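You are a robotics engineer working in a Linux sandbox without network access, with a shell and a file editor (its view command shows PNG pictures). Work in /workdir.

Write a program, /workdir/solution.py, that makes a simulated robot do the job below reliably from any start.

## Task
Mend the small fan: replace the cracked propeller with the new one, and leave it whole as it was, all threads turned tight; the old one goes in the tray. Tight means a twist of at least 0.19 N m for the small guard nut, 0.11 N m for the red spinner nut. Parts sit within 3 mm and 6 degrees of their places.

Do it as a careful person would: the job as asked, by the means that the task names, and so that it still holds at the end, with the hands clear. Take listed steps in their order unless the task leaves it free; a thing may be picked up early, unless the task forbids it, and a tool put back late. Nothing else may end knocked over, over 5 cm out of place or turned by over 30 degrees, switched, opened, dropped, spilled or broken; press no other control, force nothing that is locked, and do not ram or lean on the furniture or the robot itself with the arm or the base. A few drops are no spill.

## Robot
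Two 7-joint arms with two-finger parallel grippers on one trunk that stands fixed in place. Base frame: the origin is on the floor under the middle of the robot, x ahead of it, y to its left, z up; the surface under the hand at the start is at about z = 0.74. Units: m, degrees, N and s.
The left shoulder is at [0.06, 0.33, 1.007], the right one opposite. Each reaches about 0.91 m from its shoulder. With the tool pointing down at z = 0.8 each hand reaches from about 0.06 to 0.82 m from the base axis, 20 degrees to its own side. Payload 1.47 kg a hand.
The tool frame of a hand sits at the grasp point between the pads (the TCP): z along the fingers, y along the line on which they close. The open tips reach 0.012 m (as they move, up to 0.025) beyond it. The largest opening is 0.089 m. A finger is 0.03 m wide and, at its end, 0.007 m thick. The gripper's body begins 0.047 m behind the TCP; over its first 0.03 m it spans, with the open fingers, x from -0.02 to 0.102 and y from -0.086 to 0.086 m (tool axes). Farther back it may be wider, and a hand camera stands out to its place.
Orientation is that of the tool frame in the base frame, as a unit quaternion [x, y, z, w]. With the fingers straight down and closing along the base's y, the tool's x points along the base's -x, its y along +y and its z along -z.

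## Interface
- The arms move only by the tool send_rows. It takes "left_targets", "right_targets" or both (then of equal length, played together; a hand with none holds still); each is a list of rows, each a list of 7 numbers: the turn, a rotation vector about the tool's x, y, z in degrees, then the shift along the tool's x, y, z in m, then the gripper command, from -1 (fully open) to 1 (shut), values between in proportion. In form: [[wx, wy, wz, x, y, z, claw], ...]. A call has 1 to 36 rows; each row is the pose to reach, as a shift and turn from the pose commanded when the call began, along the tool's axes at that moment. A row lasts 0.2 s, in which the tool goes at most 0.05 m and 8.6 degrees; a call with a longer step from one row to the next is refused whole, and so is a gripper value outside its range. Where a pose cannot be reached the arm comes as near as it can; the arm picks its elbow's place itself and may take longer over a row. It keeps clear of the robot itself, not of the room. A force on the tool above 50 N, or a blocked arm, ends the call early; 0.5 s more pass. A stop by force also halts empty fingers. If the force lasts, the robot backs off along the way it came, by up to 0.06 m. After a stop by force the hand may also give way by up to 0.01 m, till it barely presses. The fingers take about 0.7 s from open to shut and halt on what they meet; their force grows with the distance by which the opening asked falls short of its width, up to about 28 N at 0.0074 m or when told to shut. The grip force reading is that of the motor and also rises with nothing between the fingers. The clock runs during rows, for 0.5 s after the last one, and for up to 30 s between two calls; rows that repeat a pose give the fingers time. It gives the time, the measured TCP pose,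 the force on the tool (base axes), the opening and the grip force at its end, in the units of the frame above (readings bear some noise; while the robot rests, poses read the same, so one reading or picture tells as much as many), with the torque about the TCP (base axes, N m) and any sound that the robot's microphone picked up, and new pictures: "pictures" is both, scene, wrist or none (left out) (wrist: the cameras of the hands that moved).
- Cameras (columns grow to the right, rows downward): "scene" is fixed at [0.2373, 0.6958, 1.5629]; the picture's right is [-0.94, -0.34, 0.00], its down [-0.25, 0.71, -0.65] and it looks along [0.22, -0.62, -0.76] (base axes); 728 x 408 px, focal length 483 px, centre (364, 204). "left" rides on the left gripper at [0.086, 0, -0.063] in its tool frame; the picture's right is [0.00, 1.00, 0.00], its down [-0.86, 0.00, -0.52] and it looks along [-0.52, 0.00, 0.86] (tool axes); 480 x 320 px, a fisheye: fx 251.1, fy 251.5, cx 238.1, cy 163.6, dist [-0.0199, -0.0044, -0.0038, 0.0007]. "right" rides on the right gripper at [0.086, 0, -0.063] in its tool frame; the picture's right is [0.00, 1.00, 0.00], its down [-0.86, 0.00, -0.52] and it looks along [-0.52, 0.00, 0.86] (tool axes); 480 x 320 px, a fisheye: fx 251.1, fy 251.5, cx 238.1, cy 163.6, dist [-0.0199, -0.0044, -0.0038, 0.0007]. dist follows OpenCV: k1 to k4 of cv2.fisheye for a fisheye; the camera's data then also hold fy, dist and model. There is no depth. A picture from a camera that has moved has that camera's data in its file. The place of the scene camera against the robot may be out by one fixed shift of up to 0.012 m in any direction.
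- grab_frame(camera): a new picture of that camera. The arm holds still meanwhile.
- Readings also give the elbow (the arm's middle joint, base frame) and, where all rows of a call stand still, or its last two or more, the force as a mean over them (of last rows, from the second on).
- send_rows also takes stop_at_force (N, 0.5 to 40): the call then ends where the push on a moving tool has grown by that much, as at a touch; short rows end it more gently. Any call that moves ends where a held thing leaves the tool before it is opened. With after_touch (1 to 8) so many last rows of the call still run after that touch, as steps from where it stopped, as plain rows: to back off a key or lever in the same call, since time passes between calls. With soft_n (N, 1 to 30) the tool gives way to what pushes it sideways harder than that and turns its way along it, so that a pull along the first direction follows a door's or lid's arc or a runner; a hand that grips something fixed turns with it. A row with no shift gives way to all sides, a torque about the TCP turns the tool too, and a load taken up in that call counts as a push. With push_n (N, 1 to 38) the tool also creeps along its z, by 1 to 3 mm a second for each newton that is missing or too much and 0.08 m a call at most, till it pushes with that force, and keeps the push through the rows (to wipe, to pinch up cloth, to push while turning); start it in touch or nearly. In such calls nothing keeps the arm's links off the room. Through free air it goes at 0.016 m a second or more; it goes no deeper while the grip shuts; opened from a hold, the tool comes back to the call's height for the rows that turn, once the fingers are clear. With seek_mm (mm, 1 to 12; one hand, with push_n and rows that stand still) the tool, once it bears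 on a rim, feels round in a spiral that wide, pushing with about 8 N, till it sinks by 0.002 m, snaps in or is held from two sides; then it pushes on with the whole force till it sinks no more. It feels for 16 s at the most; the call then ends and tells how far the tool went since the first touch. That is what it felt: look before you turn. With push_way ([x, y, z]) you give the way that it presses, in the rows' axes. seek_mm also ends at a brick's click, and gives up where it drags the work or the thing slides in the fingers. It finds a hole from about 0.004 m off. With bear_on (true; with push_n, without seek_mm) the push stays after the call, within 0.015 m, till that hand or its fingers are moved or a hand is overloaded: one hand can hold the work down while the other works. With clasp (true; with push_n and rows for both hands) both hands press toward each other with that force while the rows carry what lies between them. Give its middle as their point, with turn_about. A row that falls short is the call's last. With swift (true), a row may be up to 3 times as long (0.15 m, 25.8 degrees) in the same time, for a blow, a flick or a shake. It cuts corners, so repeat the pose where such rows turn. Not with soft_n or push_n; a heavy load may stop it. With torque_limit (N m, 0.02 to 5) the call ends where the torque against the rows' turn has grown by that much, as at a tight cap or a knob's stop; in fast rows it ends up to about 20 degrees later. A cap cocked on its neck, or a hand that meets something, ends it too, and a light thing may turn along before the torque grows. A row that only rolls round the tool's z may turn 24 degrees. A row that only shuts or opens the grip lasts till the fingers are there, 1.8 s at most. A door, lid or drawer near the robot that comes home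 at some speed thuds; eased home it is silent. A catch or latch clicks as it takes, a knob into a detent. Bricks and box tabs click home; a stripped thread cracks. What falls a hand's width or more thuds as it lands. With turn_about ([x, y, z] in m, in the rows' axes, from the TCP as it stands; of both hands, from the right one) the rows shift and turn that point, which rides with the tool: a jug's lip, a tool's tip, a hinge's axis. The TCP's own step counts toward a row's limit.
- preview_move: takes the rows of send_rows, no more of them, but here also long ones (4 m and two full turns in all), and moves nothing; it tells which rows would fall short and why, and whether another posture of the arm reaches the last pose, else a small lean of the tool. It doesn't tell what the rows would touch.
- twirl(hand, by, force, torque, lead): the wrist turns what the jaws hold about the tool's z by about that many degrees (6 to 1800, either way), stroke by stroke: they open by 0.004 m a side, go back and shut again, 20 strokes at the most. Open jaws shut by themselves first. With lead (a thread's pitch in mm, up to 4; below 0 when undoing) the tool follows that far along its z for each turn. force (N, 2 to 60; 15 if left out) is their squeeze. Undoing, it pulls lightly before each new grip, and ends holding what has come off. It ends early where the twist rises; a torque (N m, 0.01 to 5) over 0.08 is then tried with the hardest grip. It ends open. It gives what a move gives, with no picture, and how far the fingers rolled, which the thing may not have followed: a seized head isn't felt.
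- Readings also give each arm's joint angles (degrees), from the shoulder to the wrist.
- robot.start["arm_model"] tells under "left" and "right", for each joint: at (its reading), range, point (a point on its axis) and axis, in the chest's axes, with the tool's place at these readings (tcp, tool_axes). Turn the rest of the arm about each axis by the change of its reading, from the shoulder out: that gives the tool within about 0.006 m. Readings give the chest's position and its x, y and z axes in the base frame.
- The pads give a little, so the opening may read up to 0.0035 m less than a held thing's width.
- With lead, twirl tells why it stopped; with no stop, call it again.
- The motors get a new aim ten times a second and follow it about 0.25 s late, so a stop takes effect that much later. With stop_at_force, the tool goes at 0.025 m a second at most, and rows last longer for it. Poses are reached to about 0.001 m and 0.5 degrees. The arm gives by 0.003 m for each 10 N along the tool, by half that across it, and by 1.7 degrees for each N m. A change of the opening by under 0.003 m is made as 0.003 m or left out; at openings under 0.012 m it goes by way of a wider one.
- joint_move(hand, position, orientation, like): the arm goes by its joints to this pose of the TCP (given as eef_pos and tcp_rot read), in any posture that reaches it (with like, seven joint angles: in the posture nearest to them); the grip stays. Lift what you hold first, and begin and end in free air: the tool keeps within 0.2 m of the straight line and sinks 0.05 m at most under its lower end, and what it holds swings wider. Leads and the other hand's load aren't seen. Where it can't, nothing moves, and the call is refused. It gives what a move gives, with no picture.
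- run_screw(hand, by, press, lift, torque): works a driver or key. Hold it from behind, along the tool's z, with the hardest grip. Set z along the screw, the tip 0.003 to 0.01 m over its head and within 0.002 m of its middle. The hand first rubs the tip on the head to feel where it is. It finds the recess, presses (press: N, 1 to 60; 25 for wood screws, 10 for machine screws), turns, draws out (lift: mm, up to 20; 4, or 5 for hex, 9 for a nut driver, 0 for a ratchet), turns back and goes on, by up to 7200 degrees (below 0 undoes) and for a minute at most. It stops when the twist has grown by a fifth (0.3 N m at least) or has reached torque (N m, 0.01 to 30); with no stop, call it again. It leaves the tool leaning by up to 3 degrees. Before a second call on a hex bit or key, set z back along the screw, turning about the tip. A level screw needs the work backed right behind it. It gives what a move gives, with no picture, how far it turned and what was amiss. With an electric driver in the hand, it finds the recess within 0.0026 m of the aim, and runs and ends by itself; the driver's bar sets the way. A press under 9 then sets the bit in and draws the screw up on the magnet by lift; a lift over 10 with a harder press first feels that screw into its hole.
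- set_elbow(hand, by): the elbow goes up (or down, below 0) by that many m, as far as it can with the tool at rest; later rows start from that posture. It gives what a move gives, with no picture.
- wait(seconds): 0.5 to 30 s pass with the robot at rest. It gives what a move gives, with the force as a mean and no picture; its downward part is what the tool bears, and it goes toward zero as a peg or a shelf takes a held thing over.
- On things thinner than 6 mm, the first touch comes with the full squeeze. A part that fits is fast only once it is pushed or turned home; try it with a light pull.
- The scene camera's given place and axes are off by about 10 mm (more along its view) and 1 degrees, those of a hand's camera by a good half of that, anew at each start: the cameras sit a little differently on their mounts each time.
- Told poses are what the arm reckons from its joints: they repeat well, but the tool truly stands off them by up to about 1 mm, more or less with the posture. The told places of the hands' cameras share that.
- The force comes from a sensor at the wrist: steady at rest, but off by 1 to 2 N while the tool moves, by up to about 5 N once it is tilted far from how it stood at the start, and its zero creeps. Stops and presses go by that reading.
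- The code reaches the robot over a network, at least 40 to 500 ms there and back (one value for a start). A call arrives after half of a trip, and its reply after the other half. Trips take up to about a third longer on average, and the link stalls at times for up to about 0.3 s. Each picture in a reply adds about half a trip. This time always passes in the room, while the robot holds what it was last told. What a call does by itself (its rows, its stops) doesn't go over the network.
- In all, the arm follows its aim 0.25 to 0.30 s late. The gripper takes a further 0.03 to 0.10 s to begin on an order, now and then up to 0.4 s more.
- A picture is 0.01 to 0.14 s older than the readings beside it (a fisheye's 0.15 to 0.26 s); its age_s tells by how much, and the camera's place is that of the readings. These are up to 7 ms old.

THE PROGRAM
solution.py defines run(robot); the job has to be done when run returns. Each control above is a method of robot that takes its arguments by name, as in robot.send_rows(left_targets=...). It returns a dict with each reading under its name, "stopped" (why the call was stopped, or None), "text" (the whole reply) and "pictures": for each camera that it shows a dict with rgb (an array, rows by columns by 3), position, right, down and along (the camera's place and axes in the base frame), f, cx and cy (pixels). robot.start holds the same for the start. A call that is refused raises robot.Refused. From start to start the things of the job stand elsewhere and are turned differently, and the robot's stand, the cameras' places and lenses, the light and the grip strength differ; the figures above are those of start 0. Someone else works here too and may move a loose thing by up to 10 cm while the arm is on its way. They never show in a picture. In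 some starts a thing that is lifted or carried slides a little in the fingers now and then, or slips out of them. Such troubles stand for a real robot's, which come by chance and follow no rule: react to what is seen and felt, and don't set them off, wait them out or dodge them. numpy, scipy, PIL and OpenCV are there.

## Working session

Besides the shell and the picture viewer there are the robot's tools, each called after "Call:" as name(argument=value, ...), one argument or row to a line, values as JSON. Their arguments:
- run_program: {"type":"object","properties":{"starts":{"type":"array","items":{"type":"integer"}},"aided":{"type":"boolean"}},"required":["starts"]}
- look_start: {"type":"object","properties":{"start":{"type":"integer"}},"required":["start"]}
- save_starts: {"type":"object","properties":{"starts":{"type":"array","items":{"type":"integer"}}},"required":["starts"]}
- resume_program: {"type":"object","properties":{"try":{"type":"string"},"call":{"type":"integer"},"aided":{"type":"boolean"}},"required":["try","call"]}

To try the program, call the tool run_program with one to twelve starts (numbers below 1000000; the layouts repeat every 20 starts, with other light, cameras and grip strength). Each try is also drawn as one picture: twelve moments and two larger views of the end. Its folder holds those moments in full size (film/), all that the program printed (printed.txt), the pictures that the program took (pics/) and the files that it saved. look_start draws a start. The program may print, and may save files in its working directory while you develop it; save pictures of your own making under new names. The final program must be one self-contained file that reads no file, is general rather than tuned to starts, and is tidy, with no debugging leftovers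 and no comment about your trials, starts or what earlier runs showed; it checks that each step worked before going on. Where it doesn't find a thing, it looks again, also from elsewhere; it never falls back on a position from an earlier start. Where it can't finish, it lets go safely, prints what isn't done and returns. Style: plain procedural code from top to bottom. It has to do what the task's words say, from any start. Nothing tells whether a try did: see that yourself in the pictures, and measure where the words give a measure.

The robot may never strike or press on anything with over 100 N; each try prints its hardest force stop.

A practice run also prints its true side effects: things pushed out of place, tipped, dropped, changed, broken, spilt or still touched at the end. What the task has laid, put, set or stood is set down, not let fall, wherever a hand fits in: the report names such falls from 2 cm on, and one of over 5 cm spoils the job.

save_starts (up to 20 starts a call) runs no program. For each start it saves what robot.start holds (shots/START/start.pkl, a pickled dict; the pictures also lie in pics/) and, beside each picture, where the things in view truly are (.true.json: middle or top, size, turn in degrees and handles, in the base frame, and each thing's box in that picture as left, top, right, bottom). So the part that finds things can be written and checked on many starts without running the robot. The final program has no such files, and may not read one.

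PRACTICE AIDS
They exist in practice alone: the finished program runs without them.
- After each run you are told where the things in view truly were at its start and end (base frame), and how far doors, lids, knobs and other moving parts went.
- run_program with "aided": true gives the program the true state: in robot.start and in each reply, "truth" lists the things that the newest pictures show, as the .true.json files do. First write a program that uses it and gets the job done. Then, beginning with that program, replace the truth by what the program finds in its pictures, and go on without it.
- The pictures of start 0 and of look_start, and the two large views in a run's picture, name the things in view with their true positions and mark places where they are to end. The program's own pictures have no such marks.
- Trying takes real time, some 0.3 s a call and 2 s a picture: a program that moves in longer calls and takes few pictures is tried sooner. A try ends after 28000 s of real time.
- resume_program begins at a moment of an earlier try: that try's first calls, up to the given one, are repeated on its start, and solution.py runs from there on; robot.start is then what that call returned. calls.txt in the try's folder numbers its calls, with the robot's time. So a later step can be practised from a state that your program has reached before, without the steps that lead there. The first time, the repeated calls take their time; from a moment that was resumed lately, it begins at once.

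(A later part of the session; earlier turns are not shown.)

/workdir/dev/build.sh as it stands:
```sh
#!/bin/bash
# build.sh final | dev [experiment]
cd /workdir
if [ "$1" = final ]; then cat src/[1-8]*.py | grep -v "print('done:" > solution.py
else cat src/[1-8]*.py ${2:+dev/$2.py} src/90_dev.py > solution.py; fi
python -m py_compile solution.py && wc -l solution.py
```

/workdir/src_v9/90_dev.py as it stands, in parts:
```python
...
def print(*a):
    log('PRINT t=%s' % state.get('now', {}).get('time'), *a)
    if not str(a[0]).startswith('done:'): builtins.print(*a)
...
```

Call:
run_program(
  starts=[412,413,414,415,416,417,418,419,430,429,425,421],
)

```text
start 412: the program ran to its end; ended at 1254 s after 545 calls; force stops 0; side effects: none; picture: runs/045_start412/film.png
truly, at the start (base frame, m): new propeller middle [0.543, 0.301, 0.757], turned -147.0 degrees; small front guard middle [0.565, -0.02, 0.9], turned -90.0 degrees; small rear guard middle [0.565, -0.02, 0.855], turned -90.0 degrees; small guard nut middle [0.555, -0.02, 0.842], turned -90.0 degrees; red spinner nut middle [0.555, -0.02, 0.9], turned -90.0 degrees; black guard pin middle [0.682, -0.02, 0.876], turned -90.0 degrees; black guard pin middle [0.491, 0.09, 0.876], turned -90.0 degrees; black guard pin middle [0.491, -0.13, 0.876], turned -90.0 degrees; cracked propeller middle [0.555, -0.03, 0.874], turned -90.0 degrees; guard scrap top [0.601, -0.266, 0.744], turned -62.0 degrees
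truly, at the end (base frame, m): new propeller middle [0.546, -0.015, 0.874], turned 151.0 degrees; small front guard middle [0.564, -0.02, 0.9], turned -90.0 degrees; small rear guard middle [0.565, -0.02, 0.855], turned -90.0 degrees; small guard nut middle [0.555, -0.02, 0.842], turned -88.0 degrees; red spinner nut middle [0.555, -0.02, 0.9], turned -61.0 degrees; black guard pin middle [0.682, -0.02, 0.875], turned -69.0 degrees; black guard pin middle [0.492, 0.09, 0.876], turned -94.0 degrees; black guard pin middle [0.492, -0.13, 0.877], turned -87.0 degrees; cracked propeller middle [0.585, -0.266, 0.761], turned 144.0 degrees; guard scrap top [0.601, -0.266, 0.744], turned -62.0 degrees; rubber cord bush middle [0.485, 0.67, 0.755], turned -90.0 degrees; red fibre washer middle [0.41, 0.73, 0.751], turned -90.0 degrees; yellow cross screwdriver middle [0.619, 0.675, 0.848], turned 83.0 degrees; grey pivot cap middle [0.485, 0.74, 0.747], turned -90.0 degrees
the held thing slipped out; trying again
The fan is mended.

start 413: the program ran to its end; ended at 1140 s after 448 calls; force stops 0; side effects: none; picture: runs/045_start413/film.png
truly, at the start (base frame, m): new propeller middle [0.473, 0.413, 0.757], turned 91.0 degrees; small front guard middle [0.515, -0.02, 0.9], turned -90.0 degrees; small rear guard middle [0.515, -0.02, 0.855], turned -90.0 degrees; small guard nut middle [0.505, -0.02, 0.842], turned -90.0 degrees; red spinner nut middle [0.505, -0.02, 0.9], turned -90.0 degrees; black guard pin middle [0.632, -0.02, 0.876], turned -90.0 degrees; black guard pin middle [0.441, 0.09, 0.876], turned -90.0 degrees; black guard pin middle [0.441, -0.13, 0.876], turned -90.0 degrees; cracked propeller middle [0.505, -0.03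, 0.874], turned -90.0 degrees; guard scrap top [0.668, -0.301, 0.744], turned -94.0 degrees
truly, at the end (base frame, m): new propeller middle [0.514, -0.016, 0.874], turned 26.0 degrees; small front guard middle [0.515, -0.02, 0.9], turned -90.0 degrees; small rear guard middle [0.515, -0.02, 0.855], turned -90.0 degrees; red spinner nut middle [0.505, -0.02, 0.9], turned 122.0 degrees; black guard pin middle [0.632, -0.02, 0.875], turned -88.0 degrees; black guard pin middle [0.442, 0.09, 0.877], turned -96.0 degrees; black guard pin middle [0.442, -0.13, 0.876], turned -88.0 degrees; cracked propeller middle [0.651, -0.287, 0.761], turned 145.0 degrees; guard scrap top [0.668, -0.301, 0.744], turned -94.0 degrees; yellow cross screwdriver middle [0.569, 0.675, 0.848], turned 83.0 degrees; grey pivot cap middle [0.435, 0.74, 0.747], turned -90.0 degrees
The fan is mended.

start 414: the program ran to its end; ended at 1132 s after 439 calls; force stops 0; side effects: none; picture: runs/045_start414/film.png
truly, at the start (base frame, m): new propeller middle [0.447, 0.148, 0.757], turned 83.0 degrees; small front guard middle [0.465, -0.12, 0.9], turned -90.0 degrees; small rear guard middle [0.465, -0.12, 0.855], turned -90.0 degrees; small guard nut middle [0.455, -0.12, 0.842], turned -90.0 degrees; red spinner nut middle [0.455, -0.12, 0.9], turned -90.0 degrees; black guard pin middle [0.582, -0.12, 0.876], turned -90.0 degrees; black guard pin middle [0.391, -0.01, 0.876], turned -90.0 degrees; black guard pin middle [0.391, -0.23, 0.876], turned -90.0 degrees; cracked propeller middle [0.455, -0.13, 0.874], turned -90.0 degrees; guard scrap top [0.475, -0.499, 0.744], turned -72.0 degrees
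truly, at the end (base frame, m): new propeller middle [0.464, -0.115, 0.874], turned 30.0 degrees; small front guard middle [0.465, -0.12, 0.9], turned -90.0 degrees; small rear guard middle [0.465, -0.12, 0.855], turned -90.0 degrees; red spinner nut middle [0.455, -0.12, 0.9], turned 86.0 degrees; black guard pin middle [0.582, -0.12, 0.876], turned -87.0 degrees; black guard pin middle [0.392, -0.01, 0.876], turned -91.0 degrees; black guard pin middle [0.392, -0.23, 0.875], turned -89.0 degrees; cracked propeller middle [0.461, -0.495, 0.761], turned 134.0 degrees; guard scrap top [0.475, -0.499, 0.744], turned -72.0 degrees; yellow cross screwdriver middle [0.519, 0.575, 0.848], turned 83.0 degrees; rubber cord bush middle [0.385, 0.57, 0.755], turned -90.0 degrees; red fibre washer middle [0.31, 0.63, 0.751], turned -90.0 degrees; grey pivot cap middle [0.385, 0.64, 0.747], turned -90.0 degrees; tray middle [0.475, -0.499, 0.755], turned -72.0 degrees; toothed tilt ring middle [0.32, 0.715, 0.744], turned -90.0 degrees; pointer dial middle [0.465, 0.64, 0.751], turned -60.0 degrees
The fan is mended.

start 415: the program ran to its end; ended at 1121 s after 431 calls; force stops 0; side effects: none; picture: runs/045_start415/film.png
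truly, at the start (base frame, m): new propeller middle [0.687, 0.223, 0.757], turned -95.0 degrees; small front guard middle [0.615, 0.03, 0.9], turned -90.0 degrees; small rear guard middle [0.615, 0.03, 0.855], turned -90.0 degrees; red spinner nut middle [0.605, 0.03, 0.9], turned -90.0 degrees; black guard pin middle [0.732, 0.03, 0.876], turned -90.0 degrees; black guard pin middle [0.541, 0.14, 0.876], turned -90.0 degrees; black guard pin middle [0.542, -0.08, 0.876], turned -90.0 degrees; cracked propeller middle [0.605, 0.02, 0.874], turned -90.0 degrees; guard scrap top [0.574, -0.282, 0.744], turned -105.0 degrees
truly, at the end (base frame, m): new propeller middle [0.604, 0.021, 0.874], turned -93.0 degrees; small front guard middle [0.615, 0.031, 0.9], turned -90.0 degrees; small rear guard middle [0.615, 0.03, 0.855], turned -90.0 degrees; red spinner nut middle [0.605, 0.03, 0.9], turned -59.0 degrees; black guard pin middle [0.732, 0.03, 0.876], turned -90.0 degrees; black guard pin middle [0.541, 0.14, 0.875], turned -92.0 degrees; black guard pin middle [0.542, -0.08, 0.875], turned -90.0 degrees; cracked propeller middle [0.57, -0.265, 0.761], turned 139.0 degrees; guard scrap top [0.576, -0.282, 0.744], turned -105.0 degrees; rubber cord bush middle [0.535, 0.72, 0.755], turned -90.0 degrees
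The fan is mended.

start 416: the program ran to its end; ended at 1256 s after 486 calls; force stops 0; side effects: none; picture: runs/045_start416/film.png
truly, at the start (base frame, m): new propeller middle [0.481, 0.244, 0.757], turned -68.0 degrees; small front guard middle [0.515, 0.03, 0.9], turned -90.0 degrees; small rear guard middle [0.515, 0.03, 0.855], turned -90.0 degrees; small guard nut middle [0.505, 0.03, 0.842], turned -90.0 degrees; red spinner nut middle [0.505, 0.03, 0.9], turned -90.0 degrees; black guard pin middle [0.632, 0.03, 0.876], turned -90.0 degrees; black guard pin middle [0.441, 0.14, 0.876], turned -90.0 degrees; black guard pin middle [0.442, -0.08, 0.876], turned -90.0 degrees; cracked propeller middle [0.505, 0.02, 0.874], turned -90.0 degrees; guard scrap top [0.568, -0.268, 0.744], turned -74.0 degrees
truly, at the end (base frame, m): new propeller middle [0.504, 0.021, 0.874], turned -94.0 degrees; small front guard middle [0.515, 0.031, 0.9], turned -90.0 degrees; small rear guard middle [0.515, 0.03, 0.855], turned -90.0 degrees; small guard nut middle [0.505, 0.03, 0.842], turned -90.0 degrees; red spinner nut middle [0.505, 0.03, 0.9], turned -65.0 degrees; black guard pin middle [0.632, 0.03, 0.875], turned -72.0 degrees; black guard pin middle [0.441, 0.14, 0.875], turned -92.0 degrees; black guard pin middle [0.442, -0.08, 0.875], turned -90.0 degrees; cracked propeller middle [0.554, -0.263, 0.761], turned 130.0 degrees; guard scrap top [0.568, -0.268, 0.744], turned -74.0 degrees; yellow cross screwdriver middle [0.569, 0.725, 0.848], turned 83.0 degrees; red fibre washer middle [0.36, 0.78, 0.751], turned -90.0 degrees
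The fan is mended.

start 417: the program ran to its end; ended at 1172 s after 452 calls; force stops 0; side effects: none; picture: runs/045_start417/film.png
truly, at the start (base frame, m): new propeller middle [0.47, 0.329, 0.757], turned 151.0 degrees; small front guard middle [0.515, 0.03, 0.9], turned -90.0 degrees; small rear guard middle [0.515, 0.03, 0.855], turned -90.0 degrees; small guard nut middle [0.505, 0.03, 0.842], turned -90.0 degrees; red spinner nut middle [0.505, 0.03, 0.9], turned -90.0 degrees; black guard pin middle [0.632, 0.03, 0.876], turned -90.0 degrees; black guard pin middle [0.441, 0.14, 0.876], turned -90.0 degrees; black guard pin middle [0.442, -0.08, 0.876], turned -90.0 degrees; cracked propeller middle [0.505, 0.02, 0.874], turned -90.0 degrees; guard scrap top [0.637, -0.302, 0.744], turned -61.0 degrees
truly, at the end (base frame, m): new propeller middle [0.497, 0.036, 0.874], turned 146.0 degrees; small front guard middle [0.515, 0.031, 0.9], turned -90.0 degrees; small rear guard middle [0.515, 0.03, 0.855], turned -90.0 degrees; red spinner nut middle [0.505, 0.03, 0.9], turned 85.0 degrees; black guard pin middle [0.632, 0.03, 0.875], turned -87.0 degrees; black guard pin middle [0.442, -0.08, 0.875], turned -90.0 degrees; cracked propeller middle [0.622, -0.301, 0.761], turned 147.0 degrees; guard scrap top [0.637, -0.302, 0.744], turned -61.0 degrees; yellow cross screwdriver middle [0.569, 0.725, 0.848], turned 83.0 degrees; grey pivot cap middle [0.435, 0.79, 0.747], turned -90.0 degrees
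The fan is mended.

start 418: the program ran to its end; ended at 1106 s after 445 calls; force stops 0; side effects: none; picture: runs/045_start418/film.png
truly, at the start (base frame, m): new propeller middle [0.452, 0.231, 0.757], turned -76.0 degrees; small front guard middle [0.465, -0.02, 0.9], turned -90.0 degrees; small rear guard middle [0.465, -0.02, 0.855], turned -90.0 degrees; small guard nut middle [0.455, -0.02, 0.842], turned -90.0 degrees; black guard pin middle [0.582, -0.02, 0.876], turned -90.0 degrees; black guard pin middle [0.391, 0.09, 0.876], turned -90.0 degrees; black guard pin middle [0.391, -0.13, 0.876], turned -90.0 degrees; cracked propeller middle [0.455, -0.03, 0.874], turned -90.0 degrees; guard scrap top [0.591, -0.223, 0.744], turned -88.0 degrees
truly, at the end (base frame, m): new propeller middle [0.456, -0.03, 0.874], turned -84.0 degrees; small front guard middle [0.465, -0.02, 0.9], turned -90.0 degrees; small rear guard middle [0.465, -0.02, 0.855], turned -90.0 degrees; red spinner nut middle [0.455, -0.02, 0.9], turned -41.0 degrees; black guard pin middle [0.582, -0.02, 0.876], turned -89.0 degrees; black guard pin middle [0.392, 0.09, 0.875], turned -90.0 degrees; black guard pin middle [0.392, -0.13, 0.876], turned -89.0 degrees; cracked propeller middle [0.582, -0.219, 0.761], turned 165.0 degrees; guard scrap top [0.591, -0.223, 0.744], turned -88.0 degrees; yellow cross screwdriver middle [0.519, 0.675, 0.848], turned 83.0 degrees; rubber cord bush middle [0.385, 0.67, 0.755], turned -90.0 degrees; red fibre washer middle [0.31, 0.73, 0.751], turned -90.0 degrees; pointer dial middle [0.465, 0.74, 0.751], turned -60.0 degrees; toothed tilt ring middle [0.32, 0.815, 0.744], turned -90.0 degrees
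The fan is mended.

start 419: the program ran to its end; ended at 1180 s after 442 calls; force stops 0; side effects: none; picture: runs/045_start419/film.png
truly, at the start (base frame, m): new propeller middle [0.415, 0.291, 0.757], turned -84.0 degrees; small front guard middle [0.515, -0.02, 0.9], turned -90.0 degrees; small rear guard middle [0.515, -0.02, 0.855], turned -90.0 degrees; small guard nut middle [0.505, -0.02, 0.842], turned -90.0 degrees; black guard pin middle [0.632, -0.02, 0.876], turned -90.0 degrees; black guard pin middle [0.441, 0.09, 0.876], turned -90.0 degrees; black guard pin middle [0.442, -0.13, 0.876], turned -90.0 degrees; cracked propeller middle [0.505, -0.03, 0.874], turned -90.0 degrees; guard scrap top [0.527, -0.332, 0.744], turned -92.0 degrees
truly, at the end (base frame, m): new propeller middle [0.504, -0.03, 0.874], turned -94.0 degrees; small front guard middle [0.515, -0.02, 0.9], turned -90.0 degrees; small rear guard middle [0.515, -0.02, 0.855], turned -90.0 degrees; red spinner nut middle [0.505, -0.02, 0.9], turned 82.0 degrees; black guard pin middle [0.632, -0.02, 0.875], turned -90.0 degrees; black guard pin middle [0.442, 0.09, 0.876], turned -91.0 degrees; black guard pin middle [0.442, -0.13, 0.876], turned -89.0 degrees; cracked propeller middle [0.526, -0.339, 0.761], turned -174.0 degrees; guard scrap top [0.527, -0.332, 0.744], turned -92.0 degrees; yellow cross screwdriver middle [0.569, 0.675, 0.848], turned 83.0 degrees; rubber cord bush middle [0.435, 0.67, 0.755], turned -90.0 degrees; red fibre washer middle [0.36, 0.73, 0.751], turned -90.0 degrees; grey pivot cap middle [0.435, 0.74, 0.747], turned -90.0 degrees
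The fan is mended.

start 430: the program ran to its end; ended at 1695 s after 714 calls; force stops 0; side effects: none; picture: runs/045_start430/film.png
truly, at the start (base frame, m): new propeller middle [0.436, 0.39, 0.757], turned 157.0 degrees; small front guard middle [0.465, 0.03, 0.9], turned -90.0 degrees; small rear guard middle [0.465, 0.03, 0.855], turned -90.0 degrees; black guard pin middle [0.582, 0.03, 0.876], turned -90.0 degrees; black guard pin middle [0.391, 0.14, 0.876], turned -90.0 degrees; black guard pin middle [0.391, -0.08, 0.876], turned -90.0 degrees; cracked propeller middle [0.455, 0.02, 0.874], turned -90.0 degrees; guard scrap top [0.463, -0.192, 0.744], turned -91.0 degrees
truly, at the end (base frame, m): new propeller middle [0.447, 0.035, 0.874], turned 148.0 degrees; small front guard middle [0.465, 0.03, 0.9], turned -90.0 degrees; small rear guard middle [0.465, 0.03, 0.855], turned -90.0 degrees; black guard pin middle [0.582, 0.03, 0.875], turned -72.0 degrees; black guard pin middle [0.392, 0.14, 0.876], turned -177.0 degrees; black guard pin middle [0.392, -0.08, 0.876], turned -87.0 degrees; cracked propeller middle [0.478, -0.202, 0.761], turned -67.0 degrees; guard scrap top [0.463, -0.192, 0.744], turned -91.0 degrees; yellow cross screwdriver middle [0.519, 0.725, 0.848], turned 83.0 degrees; rubber cord bush middle [0.385, 0.72, 0.755], turned -90.0 degrees; red fibre washer middle [0.31, 0.78, 0.751], turned -90.0 degrees; grey pivot cap middle [0.385, 0.79, 0.747], turned -90.0 degrees
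the held thing slipped out; trying again
the pin could not be turned upright; trying again
The fan is mended.

start 429: the program ran to its end; ended at 1122 s after 441 calls; force stops 0; side effects: none; picture: runs/045_start429/film.png
truly, at the start (base frame, m): new propeller middle [0.377, 0.289, 0.757], turned 108.0 degrees; small front guard middle [0.465, -0.07, 0.9], turned -90.0 degrees; small rear guard middle [0.465, -0.07, 0.855], turned -90.0 degrees; small guard nut middle [0.455, -0.07, 0.842], turned -90.0 degrees; red spinner nut middle [0.455, -0.07, 0.9], turned -90.0 degrees; black guard pin middle [0.582, -0.07, 0.876], turned -90.0 degrees; black guard pin middle [0.391, 0.04, 0.876], turned -90.0 degrees; black guard pin middle [0.392, -0.18, 0.876], turned -90.0 degrees; cracked propeller middle [0.455, -0.08, 0.874], turned -90.0 degrees; guard scrap top [0.526, -0.342, 0.744], turned -58.0 degrees
truly, at the end (base frame, m): new propeller middle [0.464, -0.065, 0.874], turned 29.0 degrees; small front guard middle [0.465, -0.07, 0.9], turned -90.0 degrees; small rear guard middle [0.465, -0.07, 0.855], turned -90.0 degrees; red spinner nut middle [0.455, -0.07, 0.9], turned 119.0 degrees; black guard pin middle [0.582, -0.069, 0.877], turned -89.0 degrees; black guard pin middle [0.392, -0.18, 0.875], turned -89.0 degrees; cracked propeller middle [0.507, -0.344, 0.761], turned 149.0 degrees; guard scrap top [0.526, -0.342, 0.744], turned -58.0 degrees; yellow cross screwdriver middle [0.519, 0.625, 0.848], turned 83.0 degrees; rubber cord bush middle [0.385, 0.62, 0.755], turned -90.0 degrees; red fibre washer middle [0.31, 0.68, 0.751], turned -90.0 degrees; grey pivot cap middle [0.385, 0.69, 0.747], turned -90.0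 degrees; pointer dial middle [0.465, 0.69, 0.751], turned -60.0 degrees; toothed tilt ring middle [0.32, 0.765, 0.744], turned -90.0 degrees; black capacitor middle [0.395, 0.775, 0.755], turned -96.0 degrees; pole clamp knob middle [0.555, 0.716, 0.769], turned -90.0 degrees
The fan is mended.

start 425: the program ran to its end; ended at 1138 s after 481 calls; force stops 0; side effects: none; picture: runs/045_start425/film.png
truly, at the start (base frame, m): new propeller middle [0.587, 0.399, 0.757], turned -84.0 degrees; small front guard middle [0.565, 0.03, 0.9], turned -90.0 degrees; small rear guard middle [0.565, 0.03, 0.855], turned -90.0 degrees; small guard nut middle [0.555, 0.03, 0.842], turned -90.0 degrees; red spinner nut middle [0.555, 0.03, 0.9], turned -90.0 degrees; black guard pin middle [0.682, 0.03, 0.876], turned -90.0 degrees; black guard pin middle [0.491, 0.14, 0.876], turned -90.0 degrees; black guard pin middle [0.492, -0.08, 0.876], turned -90.0 degrees; cracked propeller middle [0.555, 0.02, 0.874], turned -90.0 degrees; guard scrap top [0.6, -0.248, 0.744], turned -93.0 degrees
truly, at the end (base frame, m): new propeller middle [0.555, 0.021, 0.874], turned -89.0 degrees; small front guard middle [0.565, 0.03, 0.9], turned -90.0 degrees; small rear guard middle [0.565, 0.03, 0.855], turned -90.0 degrees; red spinner nut middle [0.555, 0.03, 0.9], turned -56.0 degrees; black guard pin middle [0.682, 0.03, 0.876], turned -90.0 degrees; black guard pin middle [0.491, 0.14, 0.875], turned -91.0 degrees; black guard pin middle [0.492, -0.08, 0.876], turned -89.0 degrees; cracked propeller middle [0.589, -0.236, 0.761], turned 126.0 degrees; guard scrap top [0.6, -0.248, 0.744], turned -93.0 degrees; rubber cord bush middle [0.485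, 0.72, 0.755], turned -90.0 degrees; red fibre washer middle [0.41, 0.78, 0.751], turned -90.0 degrees; yellow cross screwdriver middle [0.619, 0.725, 0.848], turned 83.0 degrees
The fan is mended.

start 421: the program ran to its end; ended at 1159 s after 485 calls; force stops 0; side effects: none; picture: runs/045_start421/film.png
truly, at the start (base frame, m): new propeller middle [0.54, 0.278, 0.757], turned -117.0 degrees; small front guard middle [0.515, 0.03, 0.9], turned -90.0 degrees; small rear guard middle [0.515, 0.03, 0.855], turned -90.0 degrees; small guard nut middle [0.505, 0.03, 0.842], turned -90.0 degrees; red spinner nut middle [0.505, 0.03, 0.9], turned -90.0 degrees; black guard pin middle [0.632, 0.03, 0.876], turned -90.0 degrees; black guard pin middle [0.441, 0.14, 0.876], turned -90.0 degrees; black guard pin middle [0.441, -0.08, 0.876], turned -90.0 degrees; cracked propeller middle [0.505, 0.02, 0.874], turned -90.0 degrees; guard scrap top [0.673, -0.242, 0.744], turned -95.0 degrees
truly, at the end (base frame, m): new propeller middle [0.501, 0.039, 0.874], turned 114.0 degrees; small front guard middle [0.515, 0.03, 0.9], turned -90.0 degrees; small rear guard middle [0.515, 0.03, 0.855], turned -90.0 degrees; red spinner nut middle [0.505, 0.03, 0.9], turned 145.0 degrees; black guard pin middle [0.632, 0.03, 0.875], turned -68.0 degrees; black guard pin middle [0.442, -0.08, 0.876], turned -89.0 degrees; cracked propeller middle [0.654, -0.228, 0.761], turned 135.0 degrees; guard scrap top [0.673, -0.242, 0.744], turned -95.0 degrees; yellow cross screwdriver middle [0.569, 0.725, 0.848], turned 83.0 degrees; red fibre washer middle [0.36, 0.78, 0.751], turned -90.0 degrees
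the front guard is not where it was seen; trying again
The fan is mended.
```

```bash
cd /workdir && md5sum solution.py && ls runs/045_start417 runs/045_start417/film && ls runs/045_start417/pics | tail -8 && tail -30 runs/045_start417/calls.txt | cut -c1-160
```

```text
dbc7b74e5af41a0acd0236d9b187029a  solution.py
runs/045_start417:
calls.txt
film
film.png
pics
printed.txt
solution.py

runs/045_start417/film:
00_0s.png
01_25s.png
02_71s.png
03_97s.png
04_139s.png
05_176s.png
06_249s.png
07_431s.png
08_612s.png
09_821s.png
10_1067s.png
11_1172s.png
408_right.json
408_right.png
417_right.json
417_right.png
453_right.json
453_right.png
462_right.json
462_right.png
423 1129.4 s send_rows
424 1130.8 s send_rows
425 1132.1 s send_rows
426 1133.4 s send_rows
427 1134.7 s send_rows
428 1136.0 s send_rows
429 1137.4 s send_rows
430 1138.7 s send_rows
431 1140.1 s send_rows
432 1141.4 s send_rows
433 1142.7 s send_rows
434 1144.8 s send_rows
435 1146.0 s send_rows
436 1147.3 s send_rows
437 1148.4 s send_rows
438 1149.5 s send_rows
439 1150.8 s send_rows
440 1152.7 s send_rows
441 1154.0 s send_rows
442 1155.3 s send_rows
443 1156.6 s send_rows
444 1157.9 s send_rows
445 1159.2 s send_rows
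446 1160.7 s send_rows
447 1161.8 s send_rows
448 1163.8 s send_rows
449 1165.2 s send_rows
450 1168.0 s send_rows
451 1169.4 s send_rows
452 1172.0 s joint_move
```

View /workdir/runs/045_start430/film.png

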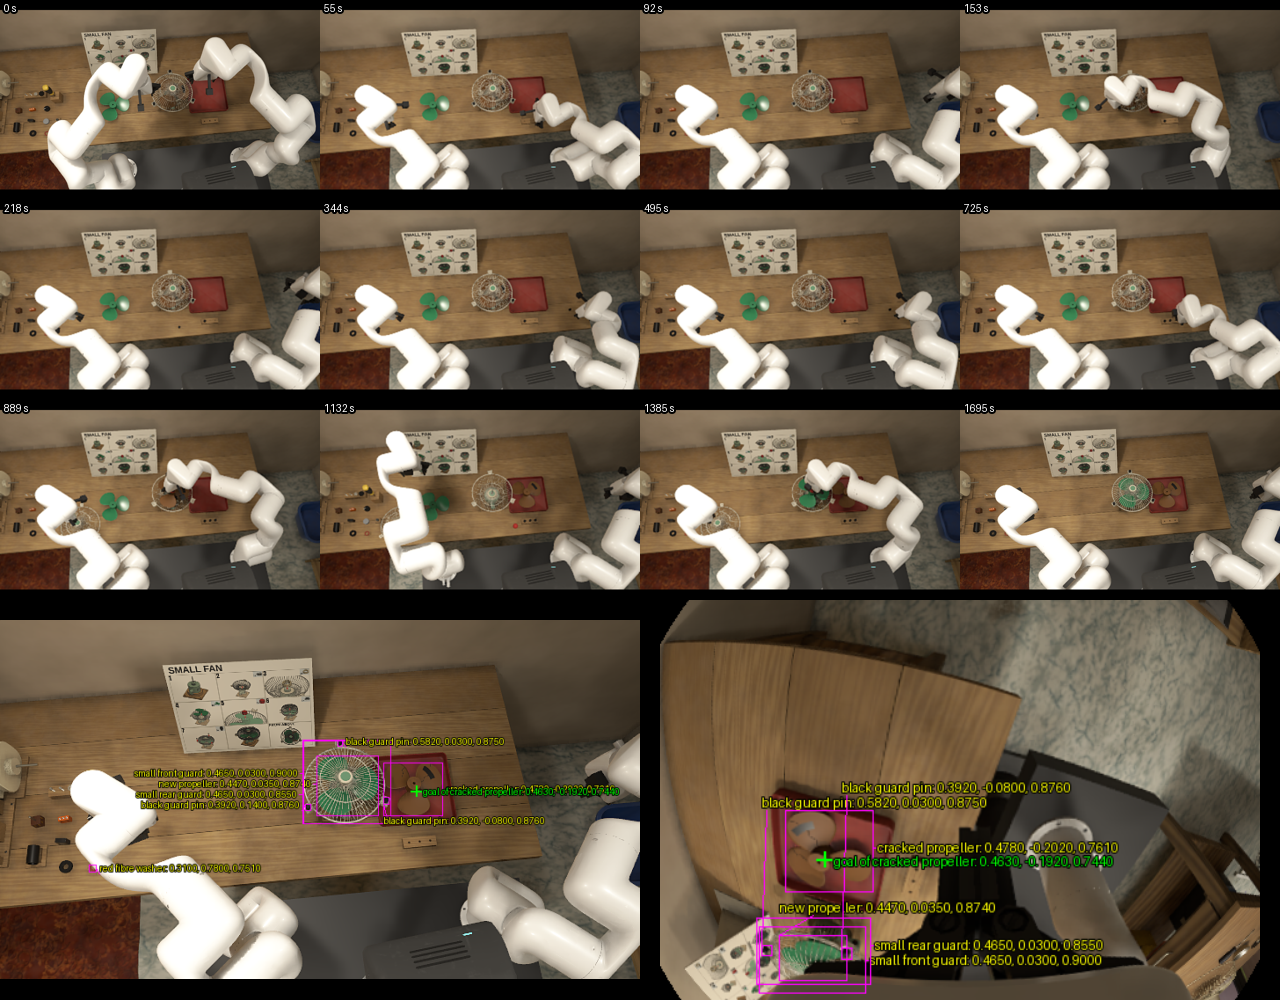

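```bash
cd /workdir && python - <<'EOF'
import glob,cv2,numpy as np
rows=[]
for s in (417,429,421,430):
    ps=sorted(glob.glob(f'runs/045_start{s}/pics/*.png'))
    print(s,[p.split('/')[-1] for p in ps[-12:]])
    ims=[cv2.imread(p) for p in ps[-9:]]
    pick=[ims[i] for i in (-5,-3,-1)]
    row=np.hstack([cv2.resize(i,(480,320)) for i in pick]); cv2.putText(row,str(s),(5,25),0,0.9,(0,255,255),2); rows.append(row)
cv2.imwrite('v.png',np.vstack(rows))
EOF
```

```text
417 ['264_left.png', '290_right.png', '295_right.png', '325_left.png', '329_left.png', '340_left.png', '366_right.png', '376_right.png', '408_right.png', '417_right.png', '453_right.png', '462_right.png']
429 ['265_left.png', '289_right.png', '294_right.png', '326_left.png', '330_left.png', '341_left.png', '367_right.png', '377_right.png', '406_right.png', '416_right.png', '451_right.png', '460_right.png']
421 ['354_left.png', '357_left.png', '360_left.png', '366_left.png', '369_left.png', '380_left.png', '405_right.png', '414_right.png', '446_right.png', '456_right.png', '489_right.png', '499_right.png']
430 ['553_left.png', '576_right.png', '581_right.png', '609_left.png', '612_left.png', '623_left.png', '649_right.png', '658_right.png', '688_right.png', '697_right.png', '734_right.png', '743_right.png']
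```

View /workdir/v.png

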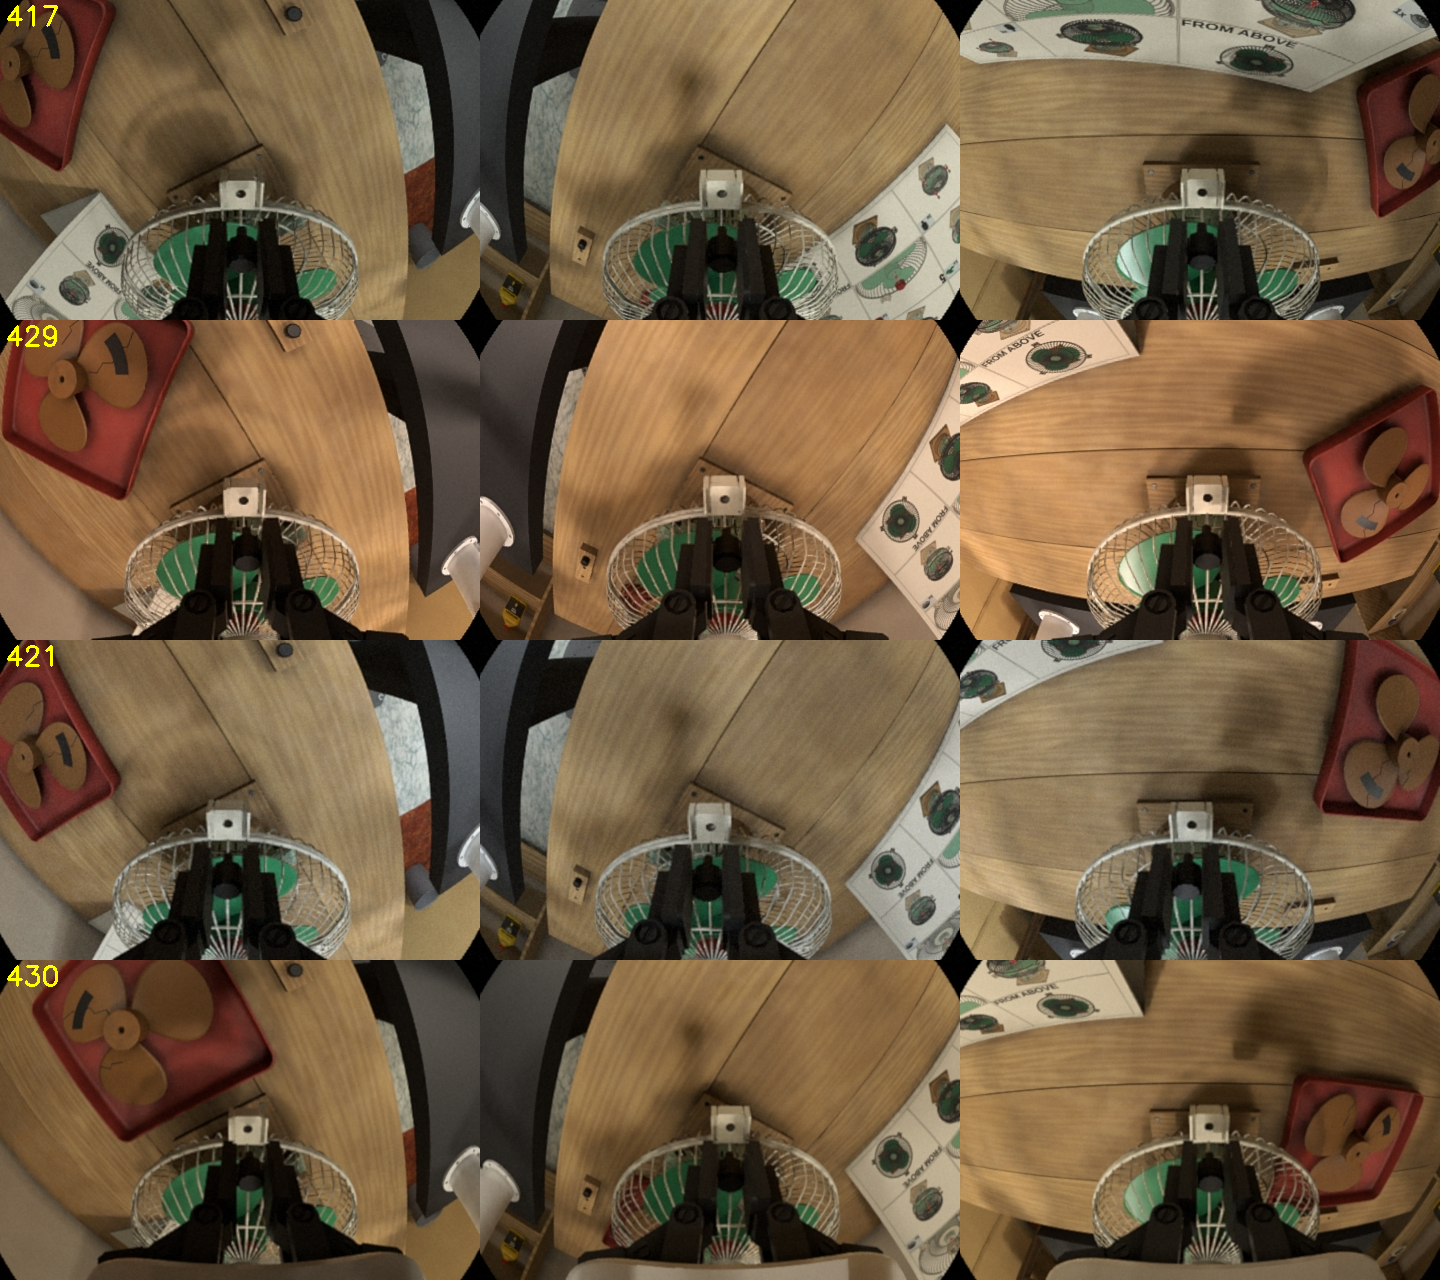

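```bash
cd /workdir && python - <<'EOF'
import glob,cv2,numpy as np
rows=[]
for s in (417,429,421):
    f=cv2.imread(f'runs/045_start{s}/film.png'); rows.append(f[600:])
    print(cv2.imread(sorted(glob.glob(f'runs/045_start{s}/film/*'))[-1]).shape)
cv2.imwrite('v.png',np.vstack(rows))
EOF
```

```text
(400, 640, 3)
(400, 640, 3)
(400, 640, 3)
```

View /workdir/v.png

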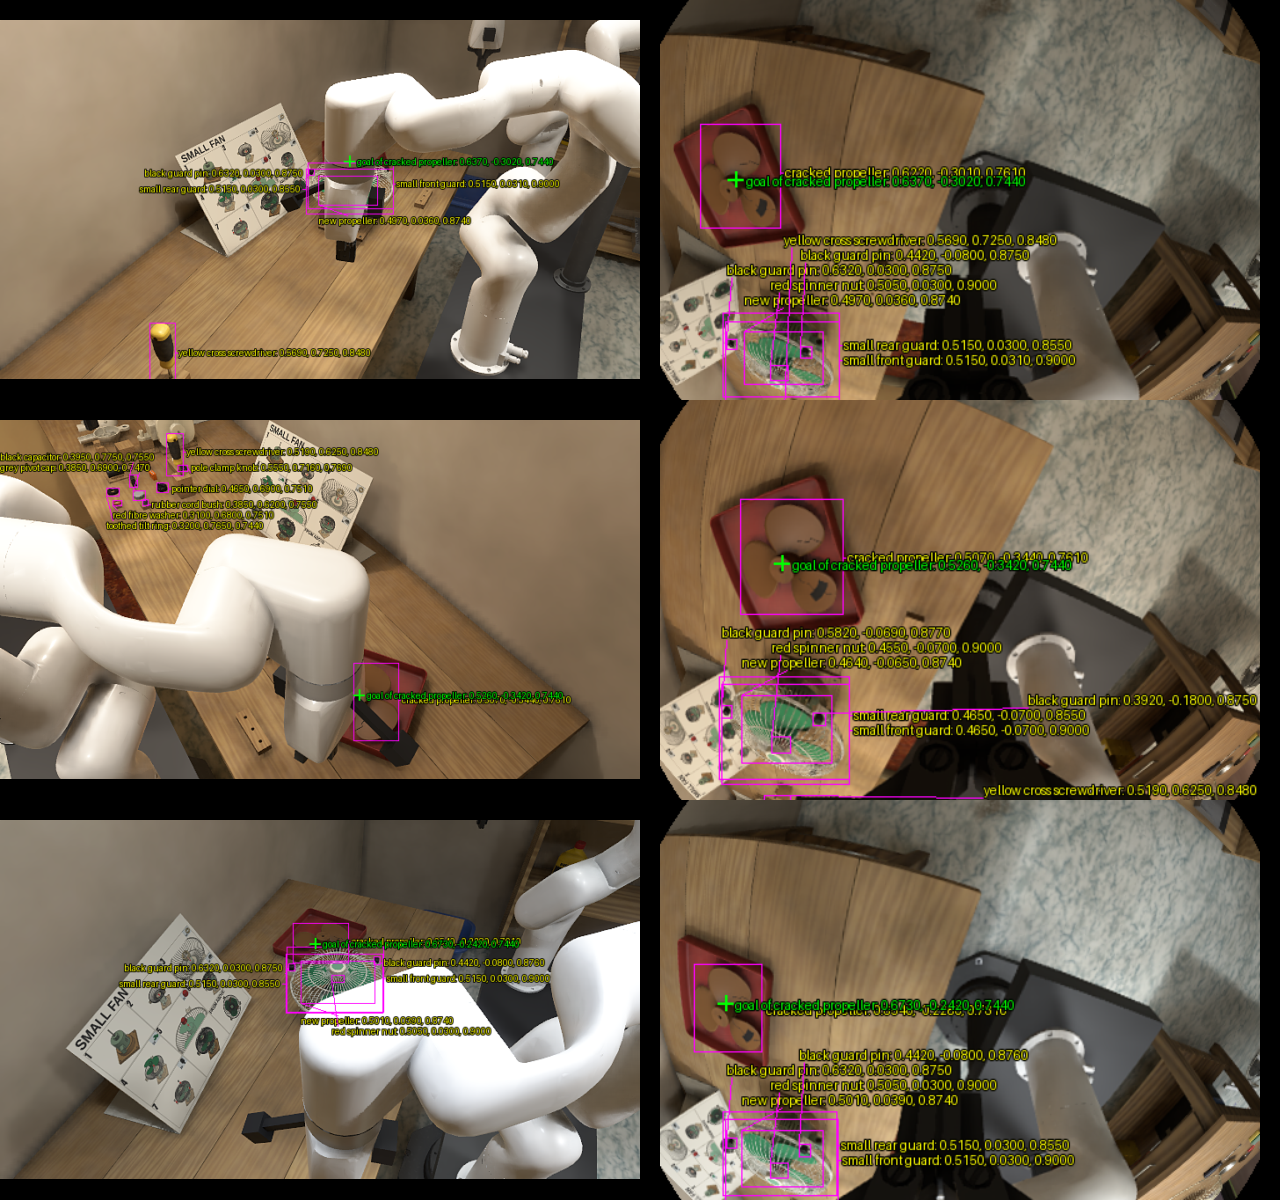

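```bash
cd /workdir && ls runs/045_start430/pics/*.png | sed 's/.*\///' | tr '\n' ' '; echo; grep -n grab_frame runs/045_start430/calls.txt | awk '{print $2}' | tr '\n' ' '
```

```text
000_left.png 000_right.png 000_scene.png 004_right.png 006_right.png 008_right.png 011_right.png 013_right.png 016_right.png 018_right.png 021_right.png 023_right.png 025_right.png 036_right.png 040_right.png 045_left.png 047_left.png 050_left.png 052_left.png 055_left.png 057_left.png 060_left.png 062_left.png 075_right.png 087_right.png 100_right.png 106_right.png 119_right.png 123_right.png 125_right.png 127_right.png 130_right.png 133_right.png 138_left.png 140_left.png 142_left.png 145_left.png 147_left.png 149_left.png 173_right.png 188_right.png 202_right.png 220_right.png 234_right.png 248_right.png 262_right.png 276_right.png 293_right.png 310_right.png 325_right.png 328_right.png 331_right.png 333_right.png 335_right.png 338_right.png 341_right.png 343_right.png 345_right.png 347_right.png 350_right.png 352_right.png 371_right.png 390_right.png 405_right.png 414_right.png 419_right.png 429_right.png 440_right.png 445_left.png 447_left.png 449_left.png 468_right.png 470_right.png 494_right.png 496_right.png 514_right.png 519_right.png 544_left.png 547_left.png 553_left.png 576_right.png 581_right.png 609_left.png 612_left.png 623_left.png 649_right.png 658_right.png 688_right.png 697_right.png 734_right.png 743_right.png 
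5.7 8.2 10.6 12.7 15.6 18.6 20.6 23.9 26.9 28.9 44.4 54.7 63.5 65.5 68.7 71.9 73.9 77.1 80.1 82.0 100.8 120.3 136.0 145.7 170.0 172.1 176.3 179.2 183.3 187.4 194.4 197.5 202.2 205.3 208.9 215.0 270.8 295.2 318.5 344.2 369.1 393.8 419.3 442.5 468.5 495.4 519.0 521.2 525.4 528.2 532.3 536.6 539.2 542.3 547.1 550.0 553.6 559.5 610.0 650.4 682.0 694.4 705.7 725.3 740.6 749.2 752.2 756.8 797.2 801.4 1022.0 1026.8 1065.1 1074.9 1131.8 1135.6 1148.0 1191.9 1206.2 1405.0 1412.0 1436.1 1482.7 1500.7 1549.0 1568.6 1623.4 1646.1 
```

```bash
cd /workdir && python - <<'EOF'
import cv2,numpy as np
ims=[]
for n in (173,188,202,220,234,248,262,276,293,310,371,390):
    i=cv2.imread(f'runs/045_start430/pics/{n}_right.png')[20:220,110:370]; i=cv2.resize(i,None,fx=1.3,fy=1.3); cv2.putText(i,str(n),(5,25),0,0.8,(0,255,255),2); ims.append(i)
cv2.imwrite('v.png',np.vstack([np.hstack(ims[k:k+4]) for k in (0,4,8)]))
EOF
```

```text
(no output)
```

View /workdir/v.png

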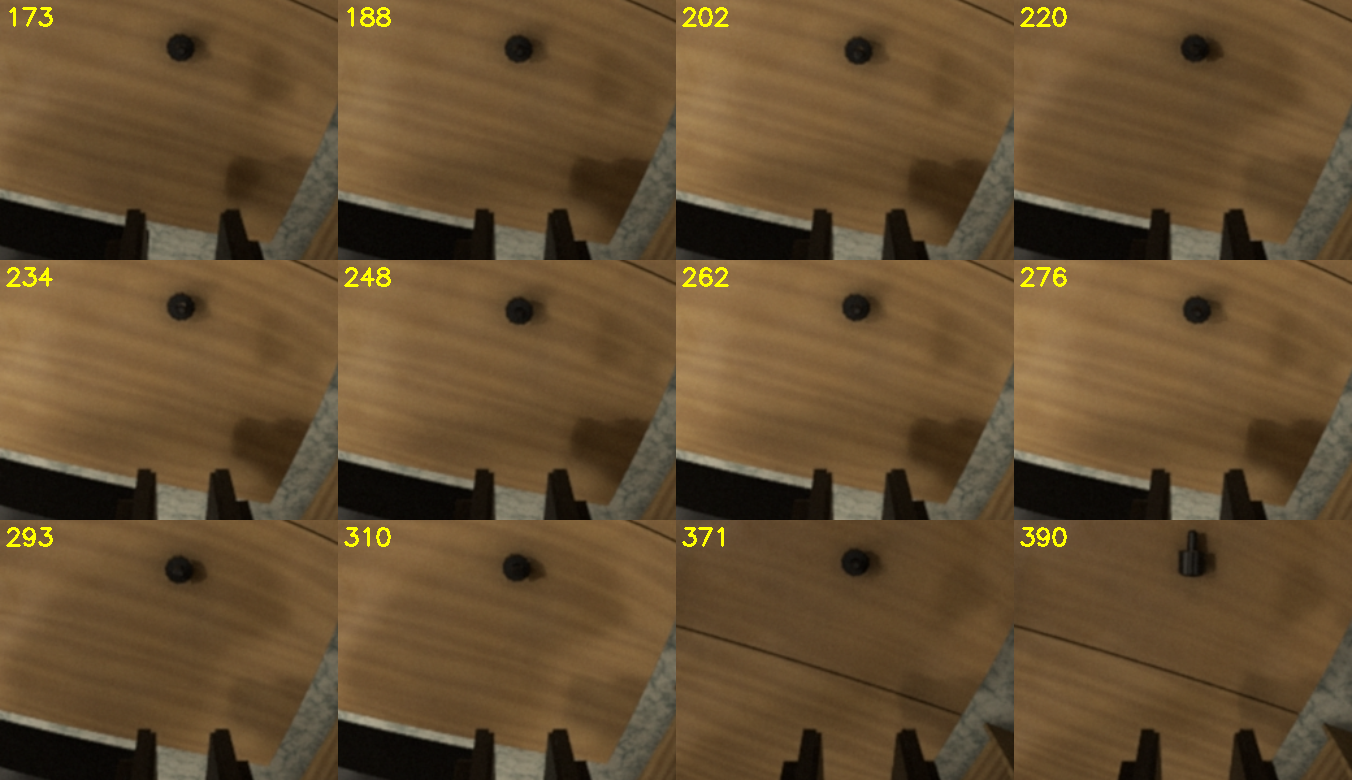

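```bash
cd /workdir && cp solution.py dev/final_045.py && dev/build.sh dev
```

```text
1903 solution.py
```

Call:
run_program(
  starts=[430],
  aided=true,
)

```text
start 430: the program ran to its end; ended at 1230 s after 483 calls; force stops 0; side effects: none; picture: runs/046_start430/film.png
truly, at the start (base frame, m): new propeller middle [0.436, 0.39, 0.757], turned 157.0 degrees; small front guard middle [0.465, 0.03, 0.9], turned -90.0 degrees; small rear guard middle [0.465, 0.03, 0.855], turned -90.0 degrees; black guard pin middle [0.582, 0.03, 0.876], turned -90.0 degrees; black guard pin middle [0.391, 0.14, 0.876], turned -90.0 degrees; black guard pin middle [0.391, -0.08, 0.876], turned -90.0 degrees; cracked propeller middle [0.455, 0.02, 0.874], turned -90.0 degrees; guard scrap top [0.463, -0.192, 0.744], turned -91.0 degrees
truly, at the end (base frame, m): new propeller middle [0.447, 0.035, 0.874], turned 147.0 degrees; small front guard middle [0.465, 0.03, 0.9], turned -90.0 degrees; small rear guard middle [0.465, 0.03, 0.855], turned -90.0 degrees; black guard pin middle [0.582, 0.03, 0.875], turned -88.0 degrees; black guard pin middle [0.392, 0.14, 0.876], turned -93.0 degrees; black guard pin middle [0.392, -0.08, 0.877], turned -89.0 degrees; cracked propeller middle [0.476, -0.203, 0.761], turned -69.0 degrees; guard scrap top [0.463, -0.192, 0.744], turned -91.0 degrees; yellow cross screwdriver middle [0.519, 0.725, 0.848], turned 83.0 degrees; rubber cord bush middle [0.385, 0.72, 0.755], turned -90.0 degrees; red fibre washer middle [0.31, 0.78, 0.751], turned -90.0 degrees; grey pivot cap middle [0.385, 0.79, 0.747], turned -90.0 degrees
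the new propeller is not where it was seen; trying again
The fan is mended.
```

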